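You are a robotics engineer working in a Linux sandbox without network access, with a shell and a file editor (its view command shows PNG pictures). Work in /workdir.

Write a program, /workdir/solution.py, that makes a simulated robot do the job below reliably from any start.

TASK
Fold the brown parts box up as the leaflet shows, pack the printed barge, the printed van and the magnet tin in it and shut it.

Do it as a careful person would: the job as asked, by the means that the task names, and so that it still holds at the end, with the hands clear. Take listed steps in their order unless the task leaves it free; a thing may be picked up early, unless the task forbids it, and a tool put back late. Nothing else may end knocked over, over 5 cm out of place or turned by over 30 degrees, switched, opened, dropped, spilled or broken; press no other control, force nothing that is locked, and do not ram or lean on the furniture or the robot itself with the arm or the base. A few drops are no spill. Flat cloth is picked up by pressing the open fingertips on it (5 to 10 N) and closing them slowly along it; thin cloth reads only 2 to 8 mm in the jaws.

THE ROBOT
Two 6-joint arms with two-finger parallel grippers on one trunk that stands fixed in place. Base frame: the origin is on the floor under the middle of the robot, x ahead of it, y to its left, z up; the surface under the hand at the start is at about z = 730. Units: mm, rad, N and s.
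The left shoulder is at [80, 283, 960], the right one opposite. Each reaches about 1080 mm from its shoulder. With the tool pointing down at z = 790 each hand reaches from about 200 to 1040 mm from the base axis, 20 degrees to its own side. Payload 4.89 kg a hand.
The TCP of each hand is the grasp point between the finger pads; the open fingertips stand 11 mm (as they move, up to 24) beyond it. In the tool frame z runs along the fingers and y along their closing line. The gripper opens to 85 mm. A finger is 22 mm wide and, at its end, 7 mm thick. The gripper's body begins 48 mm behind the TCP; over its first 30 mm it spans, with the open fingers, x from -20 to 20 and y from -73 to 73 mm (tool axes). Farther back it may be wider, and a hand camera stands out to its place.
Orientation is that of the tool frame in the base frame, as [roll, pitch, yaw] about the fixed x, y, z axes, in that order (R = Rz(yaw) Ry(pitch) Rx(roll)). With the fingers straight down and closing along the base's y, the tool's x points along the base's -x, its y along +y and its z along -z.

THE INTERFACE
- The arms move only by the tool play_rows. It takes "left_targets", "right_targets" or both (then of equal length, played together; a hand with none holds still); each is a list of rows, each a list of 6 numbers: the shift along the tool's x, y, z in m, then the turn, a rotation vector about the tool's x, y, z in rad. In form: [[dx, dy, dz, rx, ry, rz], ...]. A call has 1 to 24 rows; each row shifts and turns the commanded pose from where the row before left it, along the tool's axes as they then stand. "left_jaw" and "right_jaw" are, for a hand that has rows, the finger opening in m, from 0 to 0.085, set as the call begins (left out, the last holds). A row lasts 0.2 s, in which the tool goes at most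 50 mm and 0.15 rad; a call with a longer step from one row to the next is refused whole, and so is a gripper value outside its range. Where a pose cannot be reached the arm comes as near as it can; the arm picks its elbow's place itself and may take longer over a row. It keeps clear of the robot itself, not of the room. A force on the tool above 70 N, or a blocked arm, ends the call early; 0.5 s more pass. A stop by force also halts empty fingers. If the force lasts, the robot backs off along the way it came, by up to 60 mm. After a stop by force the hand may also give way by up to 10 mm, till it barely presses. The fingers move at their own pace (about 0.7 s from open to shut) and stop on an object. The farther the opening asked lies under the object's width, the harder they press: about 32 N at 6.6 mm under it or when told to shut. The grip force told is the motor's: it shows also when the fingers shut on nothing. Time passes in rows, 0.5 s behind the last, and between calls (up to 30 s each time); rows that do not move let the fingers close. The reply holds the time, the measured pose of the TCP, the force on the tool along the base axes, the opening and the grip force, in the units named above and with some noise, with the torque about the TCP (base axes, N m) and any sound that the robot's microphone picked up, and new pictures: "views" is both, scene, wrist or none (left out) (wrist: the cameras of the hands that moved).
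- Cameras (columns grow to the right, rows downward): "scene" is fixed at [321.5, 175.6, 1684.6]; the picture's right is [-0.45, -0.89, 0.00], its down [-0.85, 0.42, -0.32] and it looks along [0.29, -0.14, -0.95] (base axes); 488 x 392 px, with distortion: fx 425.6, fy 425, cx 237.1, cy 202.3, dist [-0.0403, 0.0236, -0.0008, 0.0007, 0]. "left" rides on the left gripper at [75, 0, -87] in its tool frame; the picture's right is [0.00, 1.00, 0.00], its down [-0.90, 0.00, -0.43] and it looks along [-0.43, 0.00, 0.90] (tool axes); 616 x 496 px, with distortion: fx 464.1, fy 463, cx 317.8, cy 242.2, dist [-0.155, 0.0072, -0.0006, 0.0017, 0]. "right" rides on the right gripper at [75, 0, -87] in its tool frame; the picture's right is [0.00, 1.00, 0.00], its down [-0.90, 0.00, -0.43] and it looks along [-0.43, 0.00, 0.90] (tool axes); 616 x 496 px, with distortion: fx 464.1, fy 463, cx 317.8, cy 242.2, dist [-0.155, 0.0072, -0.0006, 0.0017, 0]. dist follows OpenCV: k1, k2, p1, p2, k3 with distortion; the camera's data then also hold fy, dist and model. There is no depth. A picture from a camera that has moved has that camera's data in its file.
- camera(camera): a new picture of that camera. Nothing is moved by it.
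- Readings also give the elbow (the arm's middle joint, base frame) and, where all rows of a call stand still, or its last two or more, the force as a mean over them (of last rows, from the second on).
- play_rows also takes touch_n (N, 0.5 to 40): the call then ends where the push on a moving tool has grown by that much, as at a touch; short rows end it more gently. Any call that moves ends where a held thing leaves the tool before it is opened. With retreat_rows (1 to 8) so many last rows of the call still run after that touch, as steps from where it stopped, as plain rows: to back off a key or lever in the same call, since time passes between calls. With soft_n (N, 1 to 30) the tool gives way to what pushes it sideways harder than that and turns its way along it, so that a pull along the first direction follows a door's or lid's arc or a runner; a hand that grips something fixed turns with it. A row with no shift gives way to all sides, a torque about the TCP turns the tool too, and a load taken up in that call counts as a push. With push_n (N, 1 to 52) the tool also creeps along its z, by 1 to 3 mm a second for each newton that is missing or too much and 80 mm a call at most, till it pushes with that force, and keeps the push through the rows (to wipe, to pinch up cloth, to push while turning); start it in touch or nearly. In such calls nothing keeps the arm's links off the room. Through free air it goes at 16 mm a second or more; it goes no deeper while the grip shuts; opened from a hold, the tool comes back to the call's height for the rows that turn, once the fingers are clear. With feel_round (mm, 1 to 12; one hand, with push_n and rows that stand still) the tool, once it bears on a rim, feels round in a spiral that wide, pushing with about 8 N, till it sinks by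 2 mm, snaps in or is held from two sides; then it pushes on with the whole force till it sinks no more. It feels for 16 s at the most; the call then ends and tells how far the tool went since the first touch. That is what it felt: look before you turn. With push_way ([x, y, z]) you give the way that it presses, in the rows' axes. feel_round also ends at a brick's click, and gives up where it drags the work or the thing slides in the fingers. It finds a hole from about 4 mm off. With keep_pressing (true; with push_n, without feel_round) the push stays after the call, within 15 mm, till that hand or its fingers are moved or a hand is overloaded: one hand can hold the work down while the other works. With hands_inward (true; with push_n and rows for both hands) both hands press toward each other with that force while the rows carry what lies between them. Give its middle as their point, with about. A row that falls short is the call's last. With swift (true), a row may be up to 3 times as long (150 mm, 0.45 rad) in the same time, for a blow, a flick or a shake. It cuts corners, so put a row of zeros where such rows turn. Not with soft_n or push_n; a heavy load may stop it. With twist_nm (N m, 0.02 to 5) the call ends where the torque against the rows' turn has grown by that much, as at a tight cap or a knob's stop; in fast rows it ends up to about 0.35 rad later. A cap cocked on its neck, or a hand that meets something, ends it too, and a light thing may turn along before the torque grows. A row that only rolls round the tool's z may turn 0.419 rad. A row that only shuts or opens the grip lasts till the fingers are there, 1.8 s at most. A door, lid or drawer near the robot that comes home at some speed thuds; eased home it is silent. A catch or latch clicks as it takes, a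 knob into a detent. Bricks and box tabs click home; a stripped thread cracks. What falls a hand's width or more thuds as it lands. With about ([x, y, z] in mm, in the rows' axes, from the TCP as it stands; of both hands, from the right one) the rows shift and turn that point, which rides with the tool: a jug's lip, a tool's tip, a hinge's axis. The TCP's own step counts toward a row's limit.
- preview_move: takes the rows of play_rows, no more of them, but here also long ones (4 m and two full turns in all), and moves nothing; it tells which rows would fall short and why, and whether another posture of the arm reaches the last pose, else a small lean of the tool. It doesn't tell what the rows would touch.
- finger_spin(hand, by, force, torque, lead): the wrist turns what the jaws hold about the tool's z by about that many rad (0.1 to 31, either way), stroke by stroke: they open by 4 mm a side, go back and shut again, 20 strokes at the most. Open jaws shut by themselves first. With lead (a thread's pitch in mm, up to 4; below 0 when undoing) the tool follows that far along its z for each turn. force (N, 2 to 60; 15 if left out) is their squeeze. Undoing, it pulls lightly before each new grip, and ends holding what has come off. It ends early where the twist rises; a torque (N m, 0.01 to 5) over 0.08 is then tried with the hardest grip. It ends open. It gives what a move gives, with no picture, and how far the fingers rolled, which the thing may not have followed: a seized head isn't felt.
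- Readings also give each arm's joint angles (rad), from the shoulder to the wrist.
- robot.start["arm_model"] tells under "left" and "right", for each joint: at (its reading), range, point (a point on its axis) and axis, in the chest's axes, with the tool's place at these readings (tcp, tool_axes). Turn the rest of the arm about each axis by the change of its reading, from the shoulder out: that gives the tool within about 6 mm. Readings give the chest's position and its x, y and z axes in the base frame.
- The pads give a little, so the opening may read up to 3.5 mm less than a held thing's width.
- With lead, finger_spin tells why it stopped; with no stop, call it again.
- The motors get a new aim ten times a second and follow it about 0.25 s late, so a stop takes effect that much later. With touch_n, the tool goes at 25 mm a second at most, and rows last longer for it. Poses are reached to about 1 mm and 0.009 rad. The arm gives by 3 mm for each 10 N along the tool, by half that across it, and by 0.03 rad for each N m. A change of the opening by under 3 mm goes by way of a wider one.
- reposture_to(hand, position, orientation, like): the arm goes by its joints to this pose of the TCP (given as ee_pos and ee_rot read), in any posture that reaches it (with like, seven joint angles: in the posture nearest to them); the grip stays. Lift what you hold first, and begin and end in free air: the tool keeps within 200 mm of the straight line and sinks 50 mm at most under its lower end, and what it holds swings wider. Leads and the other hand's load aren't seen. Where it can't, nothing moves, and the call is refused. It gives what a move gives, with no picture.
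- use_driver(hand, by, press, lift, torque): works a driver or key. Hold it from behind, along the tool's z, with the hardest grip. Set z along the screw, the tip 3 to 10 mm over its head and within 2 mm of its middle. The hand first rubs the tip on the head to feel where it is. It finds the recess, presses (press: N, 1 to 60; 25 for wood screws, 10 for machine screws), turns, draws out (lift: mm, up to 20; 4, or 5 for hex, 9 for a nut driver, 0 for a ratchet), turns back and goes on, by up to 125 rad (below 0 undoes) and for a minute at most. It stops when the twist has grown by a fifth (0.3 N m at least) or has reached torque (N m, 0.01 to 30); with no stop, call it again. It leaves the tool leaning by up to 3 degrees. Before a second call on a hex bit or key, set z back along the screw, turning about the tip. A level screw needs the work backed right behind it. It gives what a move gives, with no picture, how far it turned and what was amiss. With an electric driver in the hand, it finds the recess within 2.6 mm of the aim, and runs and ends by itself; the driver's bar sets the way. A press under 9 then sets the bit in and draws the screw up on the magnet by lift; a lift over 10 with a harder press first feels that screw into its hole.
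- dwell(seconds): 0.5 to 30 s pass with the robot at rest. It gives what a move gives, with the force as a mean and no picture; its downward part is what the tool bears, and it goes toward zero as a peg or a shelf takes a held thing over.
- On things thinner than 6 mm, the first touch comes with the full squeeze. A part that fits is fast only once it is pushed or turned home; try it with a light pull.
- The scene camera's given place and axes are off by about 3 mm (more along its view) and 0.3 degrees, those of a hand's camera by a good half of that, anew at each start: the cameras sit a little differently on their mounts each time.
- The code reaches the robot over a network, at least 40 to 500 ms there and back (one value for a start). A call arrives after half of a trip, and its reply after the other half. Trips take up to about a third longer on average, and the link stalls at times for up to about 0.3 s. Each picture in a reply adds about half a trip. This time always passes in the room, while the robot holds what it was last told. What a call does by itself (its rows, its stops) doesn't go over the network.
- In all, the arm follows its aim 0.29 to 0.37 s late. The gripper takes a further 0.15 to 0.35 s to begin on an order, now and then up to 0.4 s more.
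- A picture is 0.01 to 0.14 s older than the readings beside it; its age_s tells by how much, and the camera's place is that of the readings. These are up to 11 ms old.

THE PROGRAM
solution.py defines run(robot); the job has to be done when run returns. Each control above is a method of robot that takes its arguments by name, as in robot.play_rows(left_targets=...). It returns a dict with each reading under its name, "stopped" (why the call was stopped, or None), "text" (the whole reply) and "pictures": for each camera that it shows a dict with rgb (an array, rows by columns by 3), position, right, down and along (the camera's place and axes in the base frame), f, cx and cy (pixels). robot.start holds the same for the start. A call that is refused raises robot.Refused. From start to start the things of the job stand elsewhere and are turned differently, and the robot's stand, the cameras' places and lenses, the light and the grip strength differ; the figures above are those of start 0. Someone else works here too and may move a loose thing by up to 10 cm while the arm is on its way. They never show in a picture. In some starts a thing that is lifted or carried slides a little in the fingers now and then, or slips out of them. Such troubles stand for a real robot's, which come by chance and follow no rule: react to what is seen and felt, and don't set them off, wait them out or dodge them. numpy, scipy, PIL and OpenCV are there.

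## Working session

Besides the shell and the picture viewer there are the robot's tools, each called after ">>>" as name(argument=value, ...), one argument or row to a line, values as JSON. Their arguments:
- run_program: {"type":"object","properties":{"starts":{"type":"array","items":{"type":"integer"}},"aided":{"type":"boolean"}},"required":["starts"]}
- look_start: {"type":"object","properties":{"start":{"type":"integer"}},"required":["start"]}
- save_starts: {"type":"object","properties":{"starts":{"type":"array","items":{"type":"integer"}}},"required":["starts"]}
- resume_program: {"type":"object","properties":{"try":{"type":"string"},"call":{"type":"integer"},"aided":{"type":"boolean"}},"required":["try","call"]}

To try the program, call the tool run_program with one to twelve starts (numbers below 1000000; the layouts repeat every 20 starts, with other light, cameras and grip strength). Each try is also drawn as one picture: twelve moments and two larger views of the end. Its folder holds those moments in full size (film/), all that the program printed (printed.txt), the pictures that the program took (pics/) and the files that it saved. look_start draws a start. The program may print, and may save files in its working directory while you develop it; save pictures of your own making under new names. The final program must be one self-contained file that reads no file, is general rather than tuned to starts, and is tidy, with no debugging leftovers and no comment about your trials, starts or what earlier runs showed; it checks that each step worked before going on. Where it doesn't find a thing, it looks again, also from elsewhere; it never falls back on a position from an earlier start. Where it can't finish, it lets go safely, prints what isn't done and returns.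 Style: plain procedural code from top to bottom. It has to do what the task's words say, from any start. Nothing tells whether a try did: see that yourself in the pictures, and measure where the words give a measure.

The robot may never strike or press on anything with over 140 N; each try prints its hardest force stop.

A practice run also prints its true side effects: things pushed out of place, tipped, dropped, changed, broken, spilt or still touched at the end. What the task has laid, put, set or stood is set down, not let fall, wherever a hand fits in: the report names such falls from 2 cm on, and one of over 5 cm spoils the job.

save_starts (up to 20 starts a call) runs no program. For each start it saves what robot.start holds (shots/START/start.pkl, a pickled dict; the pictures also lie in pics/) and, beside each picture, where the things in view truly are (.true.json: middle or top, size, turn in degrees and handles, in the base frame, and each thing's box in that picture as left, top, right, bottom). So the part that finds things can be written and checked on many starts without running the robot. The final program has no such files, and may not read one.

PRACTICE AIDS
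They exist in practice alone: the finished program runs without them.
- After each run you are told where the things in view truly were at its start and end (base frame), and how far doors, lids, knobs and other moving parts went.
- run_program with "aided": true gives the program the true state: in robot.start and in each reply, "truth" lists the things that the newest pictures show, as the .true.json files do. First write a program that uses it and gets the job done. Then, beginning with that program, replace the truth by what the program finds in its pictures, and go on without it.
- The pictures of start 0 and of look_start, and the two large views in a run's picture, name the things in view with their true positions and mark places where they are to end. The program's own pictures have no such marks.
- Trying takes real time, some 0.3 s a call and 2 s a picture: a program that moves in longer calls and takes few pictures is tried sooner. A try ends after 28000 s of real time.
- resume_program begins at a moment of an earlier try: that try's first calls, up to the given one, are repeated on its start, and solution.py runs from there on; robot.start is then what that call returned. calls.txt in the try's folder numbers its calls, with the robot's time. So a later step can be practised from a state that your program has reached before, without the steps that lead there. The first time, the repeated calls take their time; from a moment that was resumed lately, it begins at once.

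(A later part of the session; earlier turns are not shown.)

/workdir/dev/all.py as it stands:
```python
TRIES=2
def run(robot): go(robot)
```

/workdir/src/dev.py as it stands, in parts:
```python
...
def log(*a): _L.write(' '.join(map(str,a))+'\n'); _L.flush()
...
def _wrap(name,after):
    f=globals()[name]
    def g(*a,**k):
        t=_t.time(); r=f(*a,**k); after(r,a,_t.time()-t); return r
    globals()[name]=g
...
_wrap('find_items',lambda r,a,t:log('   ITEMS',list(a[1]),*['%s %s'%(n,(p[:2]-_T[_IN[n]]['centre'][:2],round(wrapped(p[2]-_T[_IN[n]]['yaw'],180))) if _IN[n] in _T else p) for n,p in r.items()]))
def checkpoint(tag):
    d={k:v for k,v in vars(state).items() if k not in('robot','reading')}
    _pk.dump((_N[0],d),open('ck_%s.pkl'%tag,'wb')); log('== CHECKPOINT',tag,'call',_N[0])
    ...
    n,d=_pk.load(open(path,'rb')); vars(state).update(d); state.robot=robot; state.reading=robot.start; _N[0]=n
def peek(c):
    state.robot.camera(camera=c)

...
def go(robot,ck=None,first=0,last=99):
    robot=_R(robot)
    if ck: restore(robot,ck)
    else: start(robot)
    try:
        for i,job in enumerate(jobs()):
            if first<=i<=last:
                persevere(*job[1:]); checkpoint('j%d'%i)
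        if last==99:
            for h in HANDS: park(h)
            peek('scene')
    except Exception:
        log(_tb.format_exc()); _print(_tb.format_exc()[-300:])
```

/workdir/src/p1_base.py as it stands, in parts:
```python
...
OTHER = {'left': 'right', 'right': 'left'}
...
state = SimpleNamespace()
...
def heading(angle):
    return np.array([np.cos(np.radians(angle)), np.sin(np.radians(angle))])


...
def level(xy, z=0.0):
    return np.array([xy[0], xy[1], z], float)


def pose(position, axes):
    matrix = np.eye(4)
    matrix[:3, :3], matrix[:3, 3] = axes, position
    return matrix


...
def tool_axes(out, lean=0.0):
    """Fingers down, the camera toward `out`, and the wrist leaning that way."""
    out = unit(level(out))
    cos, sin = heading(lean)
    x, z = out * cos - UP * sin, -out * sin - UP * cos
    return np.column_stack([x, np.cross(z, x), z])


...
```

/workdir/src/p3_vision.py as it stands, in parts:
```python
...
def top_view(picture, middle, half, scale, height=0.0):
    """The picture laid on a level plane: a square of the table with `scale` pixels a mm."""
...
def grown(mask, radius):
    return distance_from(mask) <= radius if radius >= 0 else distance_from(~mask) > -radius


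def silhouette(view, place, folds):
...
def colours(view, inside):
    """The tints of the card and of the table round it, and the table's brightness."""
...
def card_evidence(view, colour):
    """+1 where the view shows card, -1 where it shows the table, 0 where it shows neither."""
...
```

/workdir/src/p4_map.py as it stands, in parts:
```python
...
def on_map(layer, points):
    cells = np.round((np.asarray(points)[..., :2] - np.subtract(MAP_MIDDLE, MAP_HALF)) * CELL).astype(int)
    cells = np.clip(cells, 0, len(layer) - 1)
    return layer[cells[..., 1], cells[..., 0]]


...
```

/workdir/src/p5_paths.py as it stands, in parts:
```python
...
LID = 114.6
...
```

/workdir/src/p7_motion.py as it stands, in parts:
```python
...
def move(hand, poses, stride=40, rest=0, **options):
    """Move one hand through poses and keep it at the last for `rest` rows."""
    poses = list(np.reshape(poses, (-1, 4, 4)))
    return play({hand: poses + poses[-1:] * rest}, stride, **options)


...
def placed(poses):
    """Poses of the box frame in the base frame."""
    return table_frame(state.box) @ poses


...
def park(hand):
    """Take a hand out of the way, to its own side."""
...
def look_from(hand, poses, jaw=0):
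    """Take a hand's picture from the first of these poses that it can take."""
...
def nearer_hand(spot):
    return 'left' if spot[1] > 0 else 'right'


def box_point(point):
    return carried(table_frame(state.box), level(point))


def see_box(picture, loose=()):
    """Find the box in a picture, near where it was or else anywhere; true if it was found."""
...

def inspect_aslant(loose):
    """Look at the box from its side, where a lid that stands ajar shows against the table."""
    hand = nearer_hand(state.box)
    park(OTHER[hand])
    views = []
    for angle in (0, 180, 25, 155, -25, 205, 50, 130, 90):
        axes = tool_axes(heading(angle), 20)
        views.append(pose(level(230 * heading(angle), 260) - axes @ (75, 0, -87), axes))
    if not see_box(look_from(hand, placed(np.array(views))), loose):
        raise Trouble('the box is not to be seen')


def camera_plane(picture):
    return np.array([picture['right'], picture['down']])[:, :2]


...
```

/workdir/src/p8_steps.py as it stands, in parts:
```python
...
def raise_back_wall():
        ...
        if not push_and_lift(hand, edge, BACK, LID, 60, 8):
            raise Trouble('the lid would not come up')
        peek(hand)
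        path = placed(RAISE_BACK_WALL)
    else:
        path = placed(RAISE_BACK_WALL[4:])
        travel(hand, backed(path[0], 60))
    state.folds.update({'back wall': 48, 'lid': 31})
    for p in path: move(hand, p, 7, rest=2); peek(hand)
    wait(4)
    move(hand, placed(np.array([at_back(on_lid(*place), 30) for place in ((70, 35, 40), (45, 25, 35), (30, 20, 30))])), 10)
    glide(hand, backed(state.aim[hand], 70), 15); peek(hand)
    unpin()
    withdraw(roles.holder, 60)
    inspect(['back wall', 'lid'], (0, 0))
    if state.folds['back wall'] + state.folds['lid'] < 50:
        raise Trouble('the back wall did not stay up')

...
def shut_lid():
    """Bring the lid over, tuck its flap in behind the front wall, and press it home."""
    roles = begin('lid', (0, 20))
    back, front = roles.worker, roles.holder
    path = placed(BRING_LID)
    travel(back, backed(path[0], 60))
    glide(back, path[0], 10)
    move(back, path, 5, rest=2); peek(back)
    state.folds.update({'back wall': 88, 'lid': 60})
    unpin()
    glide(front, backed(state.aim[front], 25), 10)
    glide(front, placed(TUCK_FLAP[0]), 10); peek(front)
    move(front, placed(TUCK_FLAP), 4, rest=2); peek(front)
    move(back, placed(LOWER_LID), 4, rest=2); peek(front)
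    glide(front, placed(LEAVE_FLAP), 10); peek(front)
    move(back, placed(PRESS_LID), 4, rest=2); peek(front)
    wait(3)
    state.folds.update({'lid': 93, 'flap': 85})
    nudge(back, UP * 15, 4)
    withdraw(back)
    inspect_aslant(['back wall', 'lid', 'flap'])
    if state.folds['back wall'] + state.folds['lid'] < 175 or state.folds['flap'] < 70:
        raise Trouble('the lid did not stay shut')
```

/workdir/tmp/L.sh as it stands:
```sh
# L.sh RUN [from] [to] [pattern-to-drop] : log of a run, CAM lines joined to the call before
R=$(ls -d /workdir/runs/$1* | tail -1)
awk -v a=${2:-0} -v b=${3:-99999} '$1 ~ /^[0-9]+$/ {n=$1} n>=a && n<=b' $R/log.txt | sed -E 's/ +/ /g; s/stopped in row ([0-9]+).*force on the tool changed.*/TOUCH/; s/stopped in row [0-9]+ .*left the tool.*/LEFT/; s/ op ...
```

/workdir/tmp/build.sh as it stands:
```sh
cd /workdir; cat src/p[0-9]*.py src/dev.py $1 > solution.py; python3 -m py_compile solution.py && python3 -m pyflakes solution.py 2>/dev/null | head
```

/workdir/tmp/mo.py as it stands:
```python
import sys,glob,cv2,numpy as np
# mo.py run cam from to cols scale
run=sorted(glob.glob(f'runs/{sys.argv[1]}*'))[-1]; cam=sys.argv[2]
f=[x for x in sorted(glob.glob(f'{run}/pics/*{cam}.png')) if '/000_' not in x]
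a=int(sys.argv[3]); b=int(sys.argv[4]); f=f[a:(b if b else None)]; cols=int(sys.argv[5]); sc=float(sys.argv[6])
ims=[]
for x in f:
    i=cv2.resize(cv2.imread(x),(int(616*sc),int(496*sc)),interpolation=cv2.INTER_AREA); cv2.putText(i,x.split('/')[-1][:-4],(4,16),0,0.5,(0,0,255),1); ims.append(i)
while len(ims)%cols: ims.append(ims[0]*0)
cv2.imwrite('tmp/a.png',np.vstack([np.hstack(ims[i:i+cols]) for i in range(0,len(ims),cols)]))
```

View /workdir/tmp/a.png

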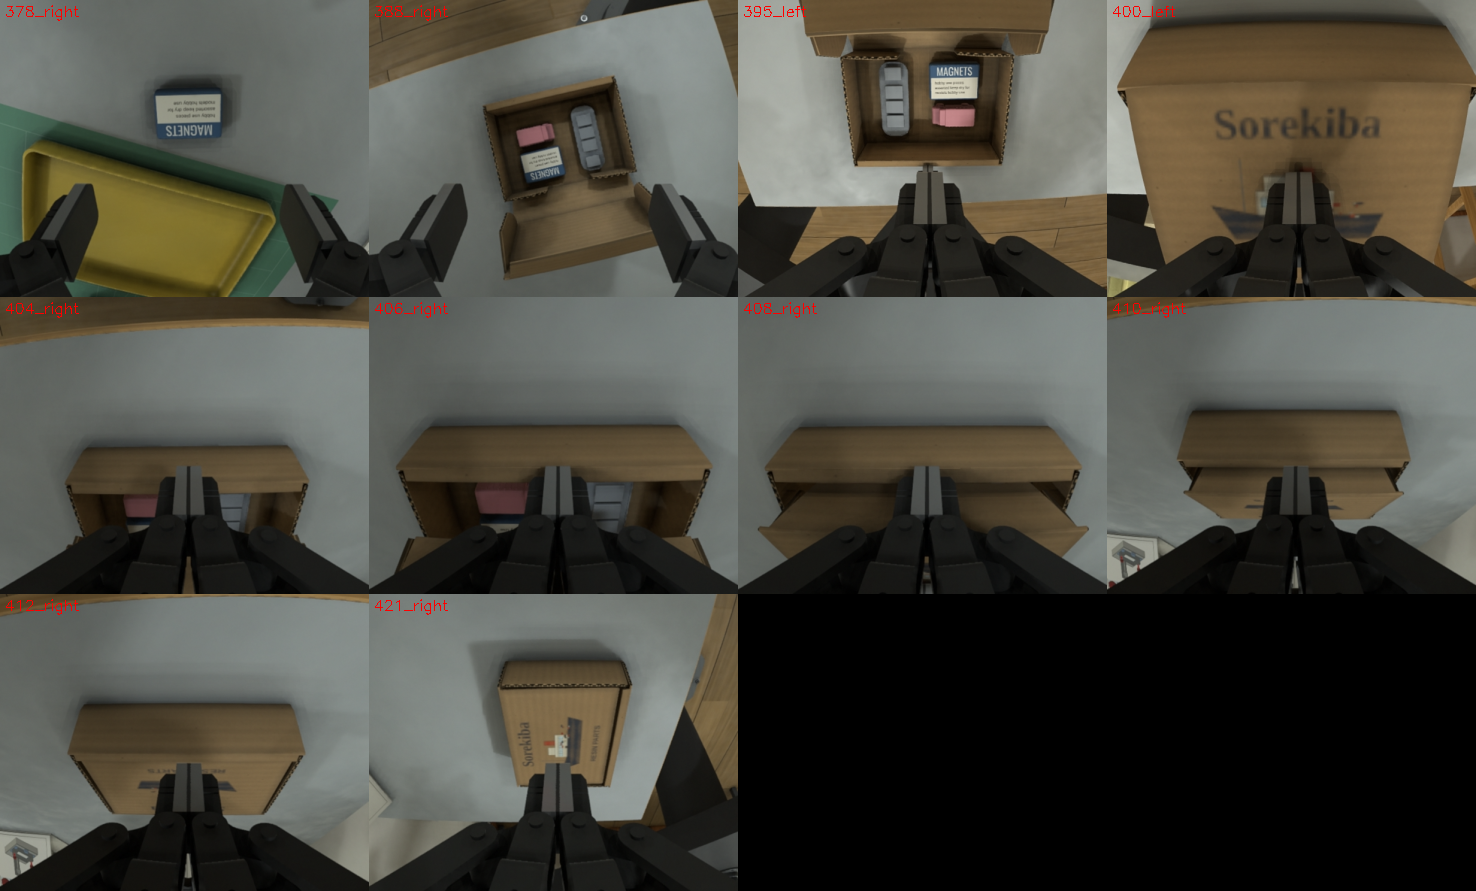

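```bash
cd /workdir && python3 - <<'E'
p='src/p7_motion.py'; s=open(p).read()
a=s.index("def inspect_aslant"); b=s.index("def camera_plane")
s=s[:a]+'''def lid_is_down():
    """Look at the box aslant, from where a lid that stood ajar would show against the bare table."""
    hand = nearer_hand(state.box)
    park(OTHER[hand])
    views = []
    for angle in sorted((0, 180, 30, 150, 60, 120, 90),
                        key=lambda angle: -min(on_map(state.room, box_point((0, -50) - 150 * heading(angle))), 45)):
        axes = tool_axes(heading(angle), 20)
        views.append(pose(level(230 * heading(angle), 260) - axes @ (75, 0, -87), axes))
    picture = look_from(hand, placed(np.array(views)), 85)
    if not see_box(picture):
        return False
    view = top_view(picture, state.box, 270, 1.0)
    shut, ajar = (silhouette(view, state.box, {**state.folds, 'lid': angle}) for angle in (90, 80))
    return card_evidence(view, state.colours[hand])[ajar & ~grown(shut, 4)].mean() < 0


'''+s[b:]
open(p,'w').write(s)
p='src/p8_steps.py'; s=open(p).read()
s=s.replace("""    inspect_aslant(['back wall', 'lid', 'flap'])
    if state.folds['back wall'] + state.folds['lid'] < 175 or state.folds['flap'] < 70:
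""","""    if not lid_is_down():
""")
s=s.replace("state.folds.update({'lid': 93, 'flap': 85})","state.folds.update({'back wall': 90, 'lid': 91, 'flap': 88})")
s=s.replace("    for p in path: move(hand, p, 7, rest=2); peek(hand)\n","    move(hand, path, 7, rest=2); peek(hand)\n")
open(p,'w').write(s)
p='src/dev.py'; s=open(p).read()
s=s.replace("def peek(c):\n    state.robot.camera(camera=c)","PEEK=False\ndef peek(c,force=False):\n    if PEEK or force: state.robot.camera(camera=c)").replace("peek('scene')","peek('scene',True)")
s=s.replace("def checkpoint(tag):","_wrap('lid_is_down',lambda r,a,t:log('   LID',r))\ndef checkpoint(tag):")
open(p,'w').write(s)
E
printf 'TRIES=3\ndef run(robot): go(robot)\n' > dev/all.py; sh tmp/build.sh dev/all.py; DROP='(l|r)(b|f)e=[0-9-]+ ?|fw=[0-9]+ |iw=[0-9]+ |wt=[0-9]+ |[lr]s=[0-9]+ |(l|r)lw=[0-9]+ ?' sh tmp/L.sh 034 254 290
```

```text
254 glide<raise_back_wall l [ -0.8 276.5 33. ] F[-0. 0.3 -0.1] 
255 raise_back_wall l [ -0.3 236.3 51.7] F[-0.7 2.5 1.3] | lf=79 wt=81
257 raise_back_wall l [ -0.5 234.1 33.6] F[-0.1 3. 1.1] | lf=83 wt=81
259 touch_table<raise_back_wall l [ -0.8 233.4 29.6] F[0.6 1.9 0.6] TOUCH
260 push_and_lift<raise_back_wall l [ -0. 230.1 29.7] F[-1.1 3.4 0.4] 
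261 push_and_lift<raise_back_wall l [ 0.1 230. 29.8] F[-1.1 6.9 0.7] 
262 push_and_lift<raise_back_wall l [ -0. 173.2 128.3] F[0. 2.5 1.9] | l=56 lf=56 wt=81
264 raise_back_wall l [ 0.4 172.6 122.8] F[0. 3.4 3.9] | l=60 lf=51 wt=81
266 raise_back_wall l [ 0.5 173.5 121.4] F[-2.7 6.8 12.9] | l=63 lf=51 wt=81
268 raise_back_wall l [ 0.4 164.5 103.2] F[-0.1 0.6 -0.6] | l=57 lf=51 wt=81
270 raise_back_wall l [ 0.7 148.3 59.2] F[-1.3 1.5 0. ] | bw=8 l=56 lf=50 wt=81
272 raise_back_wall l [ 0.4 137.8 31.3] F[0.3 4.6 0. ] | bw=7 l=54 lf=54 wt=81
274 raise_back_wall l [ -0.1 137.4 34.5] F[-0.6 1. -1.1] | bw=11 l=51 lf=54 wt=81
276 raise_back_wall l [ -0.6 135.3 50.5] F[ 0.2 2. -2.8] | bw=20 l=47 lf=51 wt=81
278 raise_back_wall l [ 0.4 122.8 72.9] F[0.2 1.6 0.1] | bw=39 l=48 lf=51 wt=81
280 raise_back_wall l [-0.3 99.1 91.3] F[ 0.2 1.8 -1. ] | bw=58 l=48 lf=51 wt=81
282 raise_back_wall l [-0.7 69.3 99.7] F[-0.7 2. 0.5] | bw=76 l=50 lf=51 wt=81
284 raise_back_wall l [-0. 46. 98.3] F[-0. 1. 0.6] | bw=88 l=50 lf=51 wt=81
286 wait<raise_back_wall l [-0.1 46.1 98.2] F[1. 0.7 0.7] r [ 3.7 -82.3 57.3] F[-0.9 -8.6 23.7] op0.0 
287 raise_back_wall l [ -0.1 140.7 59.6] F[-0.3 -0. 0.8] 
288 glide<raise_back_wall l [ 0.2 177.4 120.4] F[ 0. 0.9 -0.2] | l=33 lf=51 wt=81
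290 glide r [ 4. -80.9 69.1] F[-0.4 0.2 -0.4] 
```

>>> run_program(
  starts=[20,2,3,4],
  aided=true,
)

```text
start 20: the program ran to its end; ended at 1476 s after 429 calls; force stops 1, the hardest at 80 N; side effects: none; picture: runs/036_start20/film.png
truly, at the start (base frame, mm): brown parts box middle [587.0, 86.0, 731.0], turned -8.0 degrees; printed barge middle [462.0, 236.0, 739.0], turned 159.0 degrees; brown parts box inside top [587.0, 88.0, 733.0], turned -8.0 degrees; printed van middle [798.0, 150.0, 739.0], turned -70.0 degrees; magnet tin middle [707.0, -139.0, 738.0], turned -70.0 degrees; brown parts box inner wall middle [568.0, -48.0, 731.0], turned to -0.0 degrees (shut 90.0, open 0.0); brown parts box wall top middle [571.0, -23.0, 731.0], turned to -0.0 degrees (shut 90.0, open 0.0); brown parts box front wall middle [575.0, 3.0, 731.0], turned to -0.0 degrees (shut 90.0, open 0.0); brown parts box left front ear middle [472.0, 15.0, 731.0], turned to -0.0 degrees (shut 90.0, open 0.0); brown parts box right front ear middle [678.0, -15.0, 731.0], turned to -0.0 degrees (shut 90.0, open 0.0); brown parts box lid flap middle [621.0, 321.0, 731.0], turned to 0.0 degrees (shut 90.0, open 0.0); parts box leaflet middle [895.0, 313.0, 863.0], turned -49.0 degrees; brown parts box lid middle [611.0, 248.0, 731.0], turned to -0.0 degrees (shut 90.0, open 0.0); brown parts box left side middle [484.0, 101.0, 731.0], turned to -0.0 degrees (shut 90.0, open 0.0); brown parts box right lid wing middle [704.0, 237.0, 731.0], turned to 0.0 degrees (shut 90.0, open 0.0); brown parts box right side middle [690.0, 71.0, 731.0], turned to 0.0 degrees (shut 90.0, open 0.0)
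truly, at the end (base frame, mm): brown parts box middle [614.0, 21.0, 731.0], turned 6.0 degrees; printed barge middle [561.0, 5.0, 742.0], turned 115.0 degrees; brown parts box inside top [614.0, 23.0, 733.0], turned 6.0 degrees; printed van middle [640.0, -7.0, 742.0], turned -14.0 degrees; magnet tin middle [624.0, 33.0, 741.0], turned 8.0 degrees; brown parts box left lid wing middle [533.0, 95.0, 809.0], turned to 102.3 degrees (shut 90.0, open 0.0); brown parts box lid flap middle [607.0, 98.0, 872.0], turned to 61.0 degrees (shut 90.0, open 0.0); brown parts box left side middle [533.0, 13.0, 754.0], turned to 89.5 degrees (shut 90.0, open 0.0); brown parts box lid middle [605.0, 119.0, 808.0], turned to 68.0 degrees (shut 90.0, open 0.0); brown parts box left back ear middle [553.0, 71.0, 754.0], turned to 96.2 degrees (shut 90.0, open 0.0); brown parts box wall top middle [620.0, -37.0, 777.0], turned to 85.5 degrees (shut 90.0, open 0.0); brown parts box inner wall middle [620.0, -33.0, 755.0], turned to 93.5 degrees (shut 90.0, open 0.0); brown parts box front wall middle [620.0, -40.0, 754.0], turned to 89.4 degrees (shut 90.0, open 0.0); brown parts box back wall middle [606.0, 103.0, 742.0], turned to 26.3 degrees (shut 90.0, open 0.0); brown parts box right lid wing middle [681.0, 110.0, 809.0], turned to 97.7 degrees (shut 90.0, open 0.0); brown parts box right back ear middle [666.0, 79.0, 754.0], turned to 103.3 degrees (shut 90.0, open 0.0)
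truly, parts that move: brown parts box inner wall turns from 90 (shut) to 0 (open) degrees: -0 at the start, -0 to 118.1 on the way, 93.5 at the end; brown parts box wall top turns from 90 (shut) to 0 (open) degrees: -0 at the start, -0 to 93.4 on the way, 85.5 at the end; brown parts box front wall turns from 90 (shut) to 0 (open) degrees: -0 at the start, -0.1 to 90.7 on the way, 89.4 at the end; brown parts box left front ear turns from 90 (shut) to 0 (open) degrees: -0 at the start, -24.1 to 166 on the way, 89.6 at the end; brown parts box right front ear turns from 90 (shut) to 0 (open) degrees: -0 at the start, -20.9 to 168 on the way, 89.6 at the end; brown parts box lid flap turns from 90 (shut) to 0 (open) degrees: 0 at the start, 0 to 111.9 on the way, 61 at the end; brown parts box lid turns from 90 (shut) to 0 (open) degrees: -0 at the start, -0.2 to 114.2 on the way, 68 at the end; brown parts box left side turns from 90 (shut) to 0 (open) degrees: -0 at the start, -0 to 144.7 on the way, 89.5 at the end
raise_back_wall: stopped in row 11 (left hand): the force on the tool passed its limit at 80 N (the readings are from after the stop); the commanded pose is now the measured one
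raise_back_wall: the back wall did not stay up
shut_lid: the box is not to be seen
shut_lid: the box is not to be seen
shut_lid: the lid did not stay shut
line 1648, in go
    persevere(*job[1:]); checkpoint('j%d'%i)
    ~~~~~~~~~^^^^^^^^^^
  File "solution.py", line 1543, in persevere
    return action(*arguments)
  File "solution.py", line 1492, in shut_lid
    raise Trouble('the lid did not stay shut')
<run_path>.Trouble: the lid did not stay shut

start 2: the program ran to its end; ended at 1113 s after 351 calls; force stops 0; side effects: none; picture: runs/036_start2/film.png
truly, at the start (base frame, mm): brown parts box middle [553.0, -80.0, 731.0], turned -48.0 degrees; printed barge middle [508.0, 214.0, 739.0], turned -103.0 degrees; brown parts box inside top [554.0, -78.0, 733.0], turned -48.0 degrees; printed van middle [780.0, -126.0, 739.0], turned -110.0 degrees; magnet tin middle [693.0, -239.0, 738.0], turned -47.0 degrees; brown parts box right front ear middle [558.0, -215.0, 731.0], turned to -0.0 degrees (shut 90.0, open 0.0); parts box leaflet middle [777.0, 238.0, 863.0], turned -31.0 degrees; brown parts box inner wall middle [452.0, -170.0, 731.0], turned to -0.0 degrees (shut 90.0, open 0.0); brown parts box right side middle [623.0, -157.0, 731.0], turned to 0.0 degrees (shut 90.0, open 0.0); brown parts box wall top middle [471.0, -153.0, 731.0], turned to -0.0 degrees (shut 90.0, open 0.0); brown parts box front wall middle [490.0, -136.0, 731.0], turned to -0.0 degrees (shut 90.0, open 0.0); brown parts box right back ear middle [685.0, -101.0, 731.0], turned to 0.0 degrees (shut 90.0, open 0.0); brown parts box left lid wing middle [614.0, 101.0, 731.0], turned to 0.0 degrees (shut 90.0, open 0.0); brown parts box left front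 ear middle [419.0, -60.0, 731.0], turned to -0.0 degrees (shut 90.0, open 0.0); brown parts box back wall middle [616.0, -23.0, 731.0], turned to -0.0 degrees (shut 90.0, open 0.0); brown parts box lid flap middle [730.0, 79.0, 731.0], turned to 0.0 degrees (shut 90.0, open 0.0)
truly, at the end (base frame, mm): brown parts box middle [514.0, -34.0, 731.0], turned -85.0 degrees; printed barge middle [515.0, 9.0, 742.0], turned 5.0 degrees; brown parts box inside top [516.0, -34.0, 733.0], turned -85.0 degrees; printed van middle [502.0, -63.0, 742.0], turned -83.0 degrees; magnet tin middle [544.0, -57.0, 741.0], turned -85.0 degrees
truly, parts that move: brown parts box right front ear turns from 90 (shut) to 0 (open) degrees: -0 at the start, -27.9 to 161.3 on the way, 89.6 at the end; brown parts box inner wall turns from 90 (shut) to 0 (open) degrees: -0 at the start, -0 to 130.6 on the way, 97.5 at the end; brown parts box right side turns from 90 (shut) to 0 (open) degrees: 0 at the start, 0 to 146.6 on the way, 89.1 at the end; brown parts box wall top turns from 90 (shut) to 0 (open) degrees: -0 at the start, -0 to 84.1 on the way, 81.5 at the end; brown parts box front wall turns from 90 (shut) to 0 (open) degrees: -0 at the start, -0.1 to 90.7 on the way, 89.4 at the end; brown parts box right back ear turns from 90 (shut) to 0 (open) degrees: 0 at the start, -27.9 to 162.4 on the way, 89.6 at the end; brown parts box left lid wing turns from 90 (shut) to 0 (open) degrees: 0 at the start, 0 to 166.8 on the way, 95.5 at the end; brown parts box left front ear turns from 90 (shut) to 0 (open) degrees: -0 at the start, -21.6 to 168.3 on the way, 89.6 at the end

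start 3: the program ran to its end; ended at 640 s after 191 calls; force stops 1, the hardest at 76 N; side effects: none; picture: runs/036_start3/film.png
truly, at the start (base frame, mm): brown parts box middle [586.0, 196.0, 731.0], turned 136.0 degrees; printed barge middle [324.0, 181.0, 739.0], turned 177.0 degrees; brown parts box inside top [585.0, 195.0, 733.0], turned 136.0 degrees; printed van middle [803.0, -25.0, 739.0], turned -148.0 degrees; magnet tin middle [677.0, -3.0, 738.0], turned -104.0 degrees; parts box leaflet middle [813.0, 381.0, 863.0], turned -46.0 degrees; brown parts box inner wall middle [680.0, 295.0, 731.0], turned to 0.0 degrees (shut 90.0, open 0.0); brown parts box wall top middle [662.0, 276.0, 731.0], turned to -0.0 degrees (shut 90.0, open 0.0); brown parts box right front ear middle [571.0, 331.0, 731.0], turned to -0.0 degrees (shut 90.0, open 0.0); brown parts box front wall middle [644.0, 257.0, 731.0], turned to -0.0 degrees (shut 90.0, open 0.0); brown parts box left lid wing middle [540.0, 11.0, 731.0], turned to 0.0 degrees (shut 90.0, open 0.0); brown parts box lid flap middle [422.0, 24.0, 731.0], turned to 0.0 degrees (shut 90.0, open 0.0); brown parts box left front ear middle [721.0, 187.0, 731.0], turned to -0.0 degrees (shut 90.0, open 0.0); brown parts box left back ear middle [604.0, 64.0, 731.0], turned to 0.0 degrees (shut 90.0, open 0.0); brown parts box lid middle [474.0, 78.0, 731.0], turned to -0.0 degrees (shut 90.0, open 0.0); brown parts box right side middle [511.0, 268.0, 731.0], turned to 0.0 degrees (shut 90.0, open 0.0)
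truly, at the end (base frame, mm): brown parts box middle [544.0, 133.0, 731.0], turned 137.0 degrees; printed barge middle [324.0, 181.0, 739.0], turned 177.0 degrees; brown parts box inside top [543.0, 132.0, 733.0], turned 137.0 degrees; printed van middle [803.0, -25.0, 739.0], turned -148.0 degrees; magnet tin middle [679.0, -51.0, 738.0], turned -105.0 degrees; brown parts box left back ear middle [546.0, 50.0, 757.0], turned to 88.0 degrees (shut 90.0, open 0.0); brown parts box right back ear middle [460.0, 131.0, 757.0], turned to 88.6 degrees (shut 90.0, open 0.0); brown parts box back wall middle [486.0, 72.0, 732.0], turned to 0.1 degrees (shut 90.0, open 0.0); brown parts box lid middle [432.0, 15.0, 732.0], turned to -0.2 degrees (shut 90.0, open 0.0); brown parts box left side middle [605.0, 75.0, 754.0], turned to 83.0 degrees (shut 90.0, open 0.0); brown parts box right side middle [483.0, 191.0, 754.0], turned to 81.7 degrees (shut 90.0, open 0.0); brown parts box left lid wing middle [498.0, -52.0, 732.0], turned to 0.1 degrees (shut 90.0, open 0.0); brown parts box right lid wing middle [362.0, 77.0, 732.0], turned to 0.0 degrees (shut 90.0, open 0.0); brown parts box inner wall middle [606.0, 198.0, 792.0], turned to 48.9 degrees (shut 90.0, open 0.0); brown parts box left front ear middle [625.0, 137.0, 757.0], turned to 89.2 degrees (shut 90.0, open 0.0); brown parts box right front ear middle [543.0, 214.0, 758.0], turned to 89.9 degrees (shut 90.0, open 0.0)
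truly, parts that move: brown parts box inner wall turns from 90 (shut) to 0 (open) degrees: 0 at the start, 0 to 96 on the way, 48.9 at the end; brown parts box wall top turns from 90 (shut) to 0 (open) degrees: -0 at the start, -0 to 22.2 on the way, 8.8 at the end; brown parts box right front ear turns from 90 (shut) to 0 (open) degrees: -0 at the start, -22.3 to 167.8 on the way, 89.9 at the end; brown parts box front wall turns from 90 (shut) to 0 (open) degrees: -0 at the start, -0.1 to 89.5 on the way, 47.6 at the end; brown parts box left lid wing turns from 90 (shut) to 0 (open) degrees: 0 at the start, 0 to 0.1 on the way, 0.1 at the end; brown parts box lid flap turns from 90 (shut) to 0 (open) degrees: 0 at the start, 0 to 0 on the way, -0 at the end; brown parts box left front ear turns from 90 (shut) to 0 (open) degrees: -0 at the start, -13.3 to 166.6 on the way, 89.2 at the end; brown parts box left back ear turns from 90 (shut) to 0 (open) degrees: 0 at the start, -13.2 to 164.6 on the way, 88 at the end
fold_front: stopped in row 17 (left hand): the force on the tool passed its limit at 76 N (the readings are from after the stop); the commanded pose is now the measured one
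fold_front: the box is not to be seen
fold_front: the box is not to be seen
^^^
  File "solution.py", line 1543, in persevere
    return action(*arguments)
  File "solution.py", line 1363, in fold_front
    roles = begin('front', (0, -100))
  File "solution.py", line 1269, in begin
    raise Trouble('the box is not to be seen')
<run_path>.Trouble: the box is not to be seen

start 4: the program ran to its end; ended at 384 s after 125 calls; force stops 0; side effects: none; picture: runs/036_start4/film.png
truly, at the start (base frame, mm): brown parts box middle [579.0, -155.0, 731.0], turned -36.0 degrees; printed barge middle [545.0, 154.0, 739.0], turned -21.0 degrees; brown parts box inside top [580.0, -153.0, 733.0], turned -36.0 degrees; printed van middle [738.0, -257.0, 739.0], turned -53.0 degrees; magnet tin middle [832.0, -190.0, 738.0], turned 49.0 degrees; brown parts box left lid wing middle [601.0, 34.0, 731.0], turned to 0.0 degrees (shut 90.0, open 0.0); brown parts box lid flap middle [719.0, 38.0, 731.0], turned to 0.0 degrees (shut 90.0, open 0.0); brown parts box lid middle [675.0, -23.0, 731.0], turned to -0.0 degrees (shut 90.0, open 0.0); brown parts box left back ear middle [544.0, -26.0, 731.0], turned to 0.0 degrees (shut 90.0, open 0.0); brown parts box back wall middle [629.0, -87.0, 731.0], turned to -0.0 degrees (shut 90.0, open 0.0); parts box leaflet middle [892.0, 181.0, 863.0], turned -42.0 degrees; brown parts box right lid wing middle [752.0, -76.0, 731.0], turned to 0.0 degrees (shut 90.0, open 0.0); brown parts box right front ear middle [612.0, -286.0, 731.0], turned to -0.0 degrees (shut 90.0, open 0.0); brown parts box left side middle [495.0, -94.0, 731.0], turned to 0.0 degrees (shut 90.0, open 0.0); brown parts box inner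 wall middle [499.0, -265.0, 731.0], turned to -0.0 degrees (shut 90.0, open 0.0); brown parts box right back ear middle [712.0, -148.0, 731.0], turned to 0.0 degrees (shut 90.0, open 0.0)
truly, at the end (base frame, mm): brown parts box middle [579.0, -155.0, 731.0], turned -36.0 degrees; printed barge middle [545.0, 154.0, 739.0], turned -21.0 degrees; printed van middle [738.0, -257.0, 739.0], turned -53.0 degrees; magnet tin middle [832.0, -190.0, 738.0], turned 49.0 degrees; brown parts box back wall middle [629.0, -87.0, 731.0], turned to -0.0 degrees (shut 90.0, open 0.0); brown parts box right side middle [664.0, -216.0, 731.0], turned to 0.0 degrees (shut 90.0, open 0.0); brown parts box front wall middle [530.0, -223.0, 731.0], turned to -0.0 degrees (shut 90.0, open 0.0); brown parts box left side middle [495.0, -94.0, 731.0], turned to 0.0 degrees (shut 90.0, open 0.0); brown parts box right back ear middle [712.0, -148.0, 731.0], turned to 0.0 degrees (shut 90.0, open 0.0); brown parts box left back ear middle [544.0, -26.0, 731.0], turned to 0.0 degrees (shut 90.0, open 0.0); brown parts box wall top middle [514.0, -244.0, 731.0], turned to -0.0 degrees (shut 90.0, open 0.0); brown parts box lid middle [675.0, -23.0, 731.0], turned to -0.0 degrees (shut 90.0, open 0.0); brown parts box right front ear middle [612.0, -286.0, 731.0], turned to -0.0 degrees (shut 90.0, open 0.0); brown parts box left front ear middle [444.0, -164.0, 731.0], turned to -0.0 degrees (shut 90.0, open 0.0); brown parts box inner wall middle [499.0, -265.0, 731.0], turned to -0.0 degrees (shut 90.0, open 0.0); brown parts box right lid wing middle [752.0, -76.0, 731.0], turned to 0.0 degrees (shut 90.0, open 0.0)
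truly, parts that move: brown parts box left lid wing turns from 90 (shut) to 0 (open) degrees: 0 at the start, 0 to 0 on the way, 0 at the end; brown parts box lid flap turns from 90 (shut) to 0 (open) degrees: 0 at the start, 0 to 0 on the way, 0 at the end; brown parts box lid turns from 90 (shut) to 0 (open) degrees: -0 at the start, -0 to -0 on the way, -0 at the end; brown parts box left back ear turns from 90 (shut) to 0 (open) degrees: 0 at the start, 0 to 0 on the way, 0 at the end; brown parts box back wall turns from 90 (shut) to 0 (open) degrees: -0 at the start, -0 to -0 on the way, -0 at the end; brown parts box right lid wing turns from 90 (shut) to 0 (open) degrees: 0 at the start, 0 to 0 on the way, 0 at the end; brown parts box right front ear turns from 90 (shut) to 0 (open) degrees: -0 at the start, -0 to -0 on the way, -0 at the end; brown parts box left side turns from 90 (shut) to 0 (open) degrees: 0 at the start, 0 to 0 on the way, 0 at the end
find_everything: the views of the box do not agree
find_everything: the views of the box do not agree
find_everything: the views of the box do not agree
 = calibrate()
  File "solution.py", line 1618, in g
    t=_t.time(); r=f(*a,**k); after(r,a,_t.time()-t); return r
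                   ~^^^^^^^^
  File "solution.py", line 1040, in calibrate
    raise Trouble('the views of the box do not agree')
<run_path>.Trouble: the views of the box do not agree
```

```bash
cd /workdir; ls runs | tail -5; sh tmp/L.sh 036_start4 0 40 | head -50; python3 tmp/mo.py 036_start4 '' 0 8 4 0.6
```

```text
035_start1
036_start2
036_start20
036_start3
036_start4

1 glide l [ 641.9 83.4 1050.2] F[-0.4 -0.2 0.7] 
2 glide l [ 310.1 481.1 1050.2] F[-0.4 -0.3 0.5] 
3 glide r [ 570.9 -349.8 1050.1] F[-0.4 -1.2 0. ] 
4 glide r [ 310.3 -479.3 1049.2] F[0.1 0.6 0.3] | 
 fit 0.54 [ 577.4 -153.3 324.2] {} 0.1s
 fit 0.18 [627.5 -85. 144. ] {} 0.1s
 SEE scene True err [-1.6 1.7] 0.2
6 glide r [ 14.1 75.7 349. ] F[-0.7 -0.2 0.6] | 
8 glide r [ 6.9 31.7 349.5] F[ 0.3 -0.2 -0.5] 
9 glide r [ 4.3 18.8 349.2] F[0.2 0.3 0.4] | 
11 glide r [ 12.2 -471.1 326.3] F[-0.2 0.6 -0.5] 
12 glide r [ 15.3 -613.7 318.5] F[-0.4 -0.4 0.6] 
13 glide l [-84.6 69. 345.8] F[ 0.6 -0.1 0. ] 
14 glide l [ 3.2 18.9 349.2] F[ 0.4 -0.3 -0.5] | 
 fit 0.54 [ 573.7 -156.6 323.1] {} 0.2s
 fit 0.37 [ 563.5 -167.2 322.2] {} 0.2s
 fit 0.45 [ 574.5 -155.5 145.5] {} 0.1s
 SEE right False err [-1.6 1.7] 0.2
 fit 0.90 [ 579.3 -157.4 324.1] {} 0.2s
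 SEE right True err [ 0.3 -2.4] 0.1
 fit 0.94 [ 580. -151.7 323.9] {} 0.1s
 SEE left True err [1. 3.3] -0.1
16 glide l [-544.5 325.4 324.3] F[ 0.1 -1. 0.7] 
17 glide l [-589.1 350.7 322.8] F[ 1.2 1. -0.4] 
18 glide r [ 10.8 77.3 348.3] F[-0. 0.2 -0.4] 
19 glide r [ 10.9 77.2 348.2] F[ 0.3 0.1 -0.3] | 
21 glide r [ 5.9 32.7 349.1] F[-0.8 0.6 -0.2] 
22 glide r [ 3.8 17.2 349.9] F[0.3 0.5 0.2] | 
24 glide r [ 14.3 -472.8 324.6] F[ 0.9 -0.4 0.6] 
25 glide r [ 17.3 -615.8 318.4] F[ 0.3 -0. 0.5] 
26 glide l [-85.2 68.1 344.6] F[ 0. 0.6 -0.9] 
27 glide l [ 2.9 18.7 350.5] F[0.2 0.6 0.1] | 
 fit 0.50 [ 573. -156.7 323.4] {} 0.1s
 fit 0.41 [ 568.2 -163.9 322.9] {} 0.1s
 fit 0.46 [ 574.2 -156.9 145.5] {} 0.1s
 SEE right False err [1. 3.3] -0.1
 fit 0.87 [ 579.7 -158.2 324.4] {} 0.1s
 SEE right True err [ 0.7 -3.2] 0.4
 fit 0.94 [ 580. -151.7 323.9] {} 0.1s
 SEE left True err [1. 3.3] -0.1
29 glide l [-544.3 327.7 321.5] F[-0.1 0.1 0.2] 
30 glide l [-588.6 353.4 319.2] F[-1.4 -0.6 -0.1] 
31 glide r [ 12.8 77.7 349.1] F[0.6 0.5 0.2] 
32 glide r [ 13. 77.6 349.2] F[-1. -0.1 -0.1] | 
34 glide r [ 6.6 32.5 350.4] F[0.9 0.4 0.7] 
35 glide r [ 4. 17. 349.9] F[ 0.5 -0.4 0. ] | 
37 glide r [ 13.7 -473. 327.6] F[ 0.3 -0.8 -0.1] 
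38 glide r [ 15.8 -616.9 320.5] F[0.5 0.5 0. ] 
39 glide l [-86.1 66.9 344. ] F[-0.6 0.6 0.9] 
```

View /workdir/tmp/a.png

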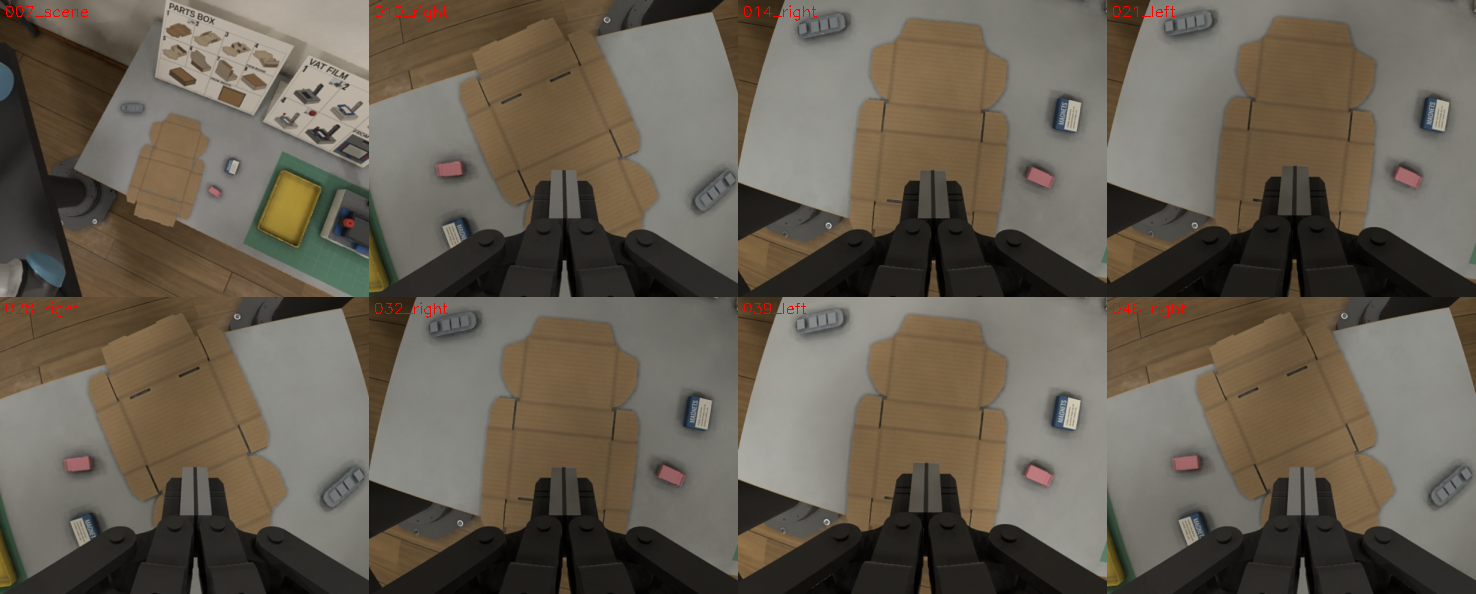

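```bash
cd /workdir && grep -n CHECKPOINT runs/036_start3/log.txt runs/036_start20/log.txt runs/036_start2/log.txt | sed 's/runs.//; s/log.txt:[0-9]*:== CHECKPOINT//' | tr '\n' ' '; N=$(grep "CHECKPOINT j2" runs/036_start3/log.txt | awk '{print $5}'); DROP='(l|r)be=[0-9-]+ ?' sh tmp/L.sh 036_start3 $N 999 | head -75; ls runs/036_start3/pics | grep png | tail -12 | tr '\n' ' '
```

```text
036_start3/ j0 call 16 036_start3/ j1 call 95 036_start3/ j2 call 133 036_start20/ j0 call 18 036_start20/ j1 call 67 036_start20/ j2 call 104 036_start20/ j3 call 142 036_start20/ j4 call 203 036_start20/ j5 call 232 036_start20/ j6 call 255 036_start20/ j7 call 329 036_start20/ j8 call 342 036_start20/ j9 call 354 036_start20/ j10 call 369 036_start2/ j0 call 18 036_start2/ j1 call 92 036_start2/ j2 call 129 036_start2/ j3 call 173 036_start2/ j4 call 207 036_start2/ j5 call 234 036_start2/ j6 call 255 036_start2/ j7 call 280 036_start2/ j8 call 293 036_start2/ j9 call 309 036_start2/ j10 call 323 036_start2/ j11 call 348  | lfe=89 ls=75 rfe=90 rs=78
 fit 0.65 [540.7 128.6 136.4] {'ls': 78, 'lfe': 90, 'lbe': 90} 0.2s
 fit 0.71 [541.3 130. 136.8] {'ls': 78, 'lfe': 90, 'lbe': 90} 0.2s
 fit 0.16 [459. 28.3 317.4] {'ls': 64, 'lfe': 90, 'lbe': 0} 0.2s
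 SEE left True err [-1.7 -2. ] 0.8
 ITEMS ['van', 'barge', 'tin']
== CHECKPOINT j2 call 133
134 glide l [ 589. -171.4 318.8] F[-0.2 -0.6 -0.5] 
135 glide l [ 588.7 -171.3 318.9] F[-0.5 -1.1 -0.2] 
136 glide r [-1.3 67.3 93.2] F[-0.3 0.3 0.2] 
137 pin r [ 1.5 41.6 36.2] F[-0.2 -0.1 0.3] 
138 pin r [ 1.6 41.4 28.3] F[-0.3 4.8 23.7] 
139 glide l [ 196.2 -126.9 261.9] F[0.6 0.1 0.1] 
140 glide l [ 1.4 -103.3 232.3] F[-0.1 0.1 0.6] | lfe=89 ls=75 rfe=90 rs=78
 fit 0.96 [543.1 131.9 136.9] {} 0.1s
 SEE left True err [ 0.1 -1.1] 0.9
142 glide l [ 34.7 -174.8 88.7] F[-0.6 -0.3 0.7] 
143 glide l [ 35.3 -174.4 31.9] F[ 0. 0.6 -1. ] 
144 touch_table l [ 36.8 -174.8 24. ] F[-0.5 0.4 -0.4] TOUCH
145 lift_edge<fold_front l [ 37.2 -175.5 24. ] F[-0.4 -0.1 1.5] 
146 push_and_lift l [ 36.3 -171.1 23.8] F[-0.2 -9.4 2. ] 
147 push_and_lift l [ 36.2 -141.4 68.5] F[ 2.2 -4.9 3.9] 
148 lift_edge<fold_front l [ 36.5 -177.3 65.9] F[-0.4 0.1 -0.1] 
149 glide l [ 35.7 -176.6 53.3] F[-0.1 0.3 0.8] 
150 fold_front l [ 36.9 -79.4 101.1] F[-1.1 -1. 2.4] 
151 fold_front l [ 37.2 -44.9 89.1] F[-0.1 -0.2 3.8] 
152 fold_front l [ 34.7 -33.1 69.9] F[3.4 1.2 8.2] stopped in row 17 (left hand): the force on the tool passed its limit at 76 N (the readings are from after the
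!! fold_front: stopped in row 17 (left hand): the force on the tool passed its limit at 76 N (the readings are from after the stop); the commanded pose is now the measured one
153 glide<let_go l [ 35.8 -30.6 157.8] F[-0.1 -0.1 -0.7] 
154 glide r [ 0.9 43.1 49.5] F[ 0.6 -0. -0.1] 
155 glide<let_go r [ 1.5 90. 125.9] F[-0.5 0.1 -0.1] 
156 glide l [ 426.1 -131.6 272.9] F[0.2 0.1 0.5] 
157 glide l [ 588.4 -173.6 319.5] F[0.2 0.6 0.5] 
158 glide r [-247.4 605.7 321.3] F[-0.1 -0.8 -0.2] | 
 fit 0.29 [534.4 124.7 137.4] {'fw': 15, 'iw': 65} 0.1s
 fit 0.28 [534. 124.2 137.1] {'fw': 19, 'iw': 65} 0.1s
 fit 0.09 [438.1 14.7 317.4] {'fw': 0, 'iw': -15} 0.2s
 SEE scene False err [-0.9 -1.1] -0.1
160 glide l [-29.6 32.4 270.1] F[-0.9 -0.2 0.7] 
161 glide l [-29.7 32.4 270.1] F[0.5 1. 0.4] | fw=48 iw=49 lfe=89 ls=83 rfe=90 rs=82 wt=9
 fit 0.54 [540.8 126.2 136.2] {'fw': 4, 'iw': 65} 0.3s
 fit 0.56 [543.8 128. 136. ] {'fw': 18, 'iw': 65} 0.2s
 fit 0.14 [442.1 13. 321.6] {'fw': 37, 'iw': -22} 0.3s
 SEE left False err [-0.9 -1.1] -0.1
163 glide l [ 588.8 -172.6 318.8] F[-0.3 0.7 0.3] 
164 glide l [ 588.7 -172.4 318.9] F[0.3 0.1 0.8] 
165 glide r [-22.8 17.9 350.4] F[1.1 0.5 0.3] | fw=48 iw=49 lfe=89 ls=83 rfe=90 rs=82 wt=9
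 fit 0.62 [542.5 128. 135.9] {'fw': 35, 'iw': 65} 0.3s
 fit 0.54 [540.6 125.8 136. ] {'fw': 22, 'iw': 65} 0.2s
 fit 0.14 [416.6 -36.6 330. ] {'fw': 38, 'iw': -31} 0.3s
 SEE right True err [-1.5 -5. ] -1.1
 ITEMS ['van', 'barge', 'tin'] barge (array([-3.2, -3. ]), 0)
 ITEMS ['van', 'barge', 'tin'] van (array([1.5, 1. ]), -2) barge (array([-3.5, -3. ]), -3) tin (array([ 1.5, -1. ]), 0)
167 glide r [ 2.3 66.6 93.8] F[0.1 0.5 0.5] 
168 pin r [-0.8 40.7 33.8] F[ 0.3 -0.6 -0.3] 
169 pin r [-0.6 41.2 28.5] F[-1. 3.6 22. ] 
170 glide l [ 199.2 -120.5 257.1] F[-0.9 0.7 -0.2] 
171 glide l [ 0.4 -98.6 227.9] F[-0.6 -0.7 -0.5] | fw=48 iw=49 lfe=89 ls=83 rfe=90 rs=82 wt=9
 fit 0.50 [536.6 128.1 137. ] {} 0.2s
 fit 0.46 [536.7 128.1 136.3] {} 0.1s
 fit 0.22 [404. 51.7 299.2] {} 0.2s
 SEE left False err [-1.5 -5. ] -1.1
!! fold_front: the box is not to be seen
173 glide r [ 0.5 40.9 38.4] F[ 1.1 -0.2 0.3] 
174 glide<let_go r [ -0.9 86.8 116.4] F[-0.8 0.4 -0.1] 
175 glide l [ 396.6 -144.3 288.1] F[0.4 0.5 0. ] 
176 glide l [ 595.4 -166. 318.6] F[-0.2 0.4 0.7] 
177 glide r [-257.8 597.8 321. ] F[-0.4 -0.3 0.3] | 
 fit 0.23 [533.4 122.9 137.3] {'fw': 12, 'iw': 65} 0.2s
 fit 0.24 [533.9 123.6 137.6] {'fw': 20, 'iw': 65} 0.2s
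 fit 0.10 [429.7 -1.8 322.7] {'fw': 6, 'iw': -22} 0.3s
 SEE scene False err [-1.5 -5. ] -1.1
179 glide l [-32.2 34.1 266.4] F[-0.6 -0.5 0.3] 
180 glide l [-32.1 34. 266.5] F[ 0.4 -0.2 0.5] | fw=48 iw=49 lfe=89 ls=83 rfe=90 rs=82 wt=9
 fit 0.55 [541.4 126.1 136.4] {'fw': 20, 'iw': 50} 0.3s
088_left.png 124_left.png 131_right.png 167_left.png 176_left.png 197_scene.png 200_left.png 204_right.png 211_left.png 218_scene.png 221_left.png 230_left.png 
```

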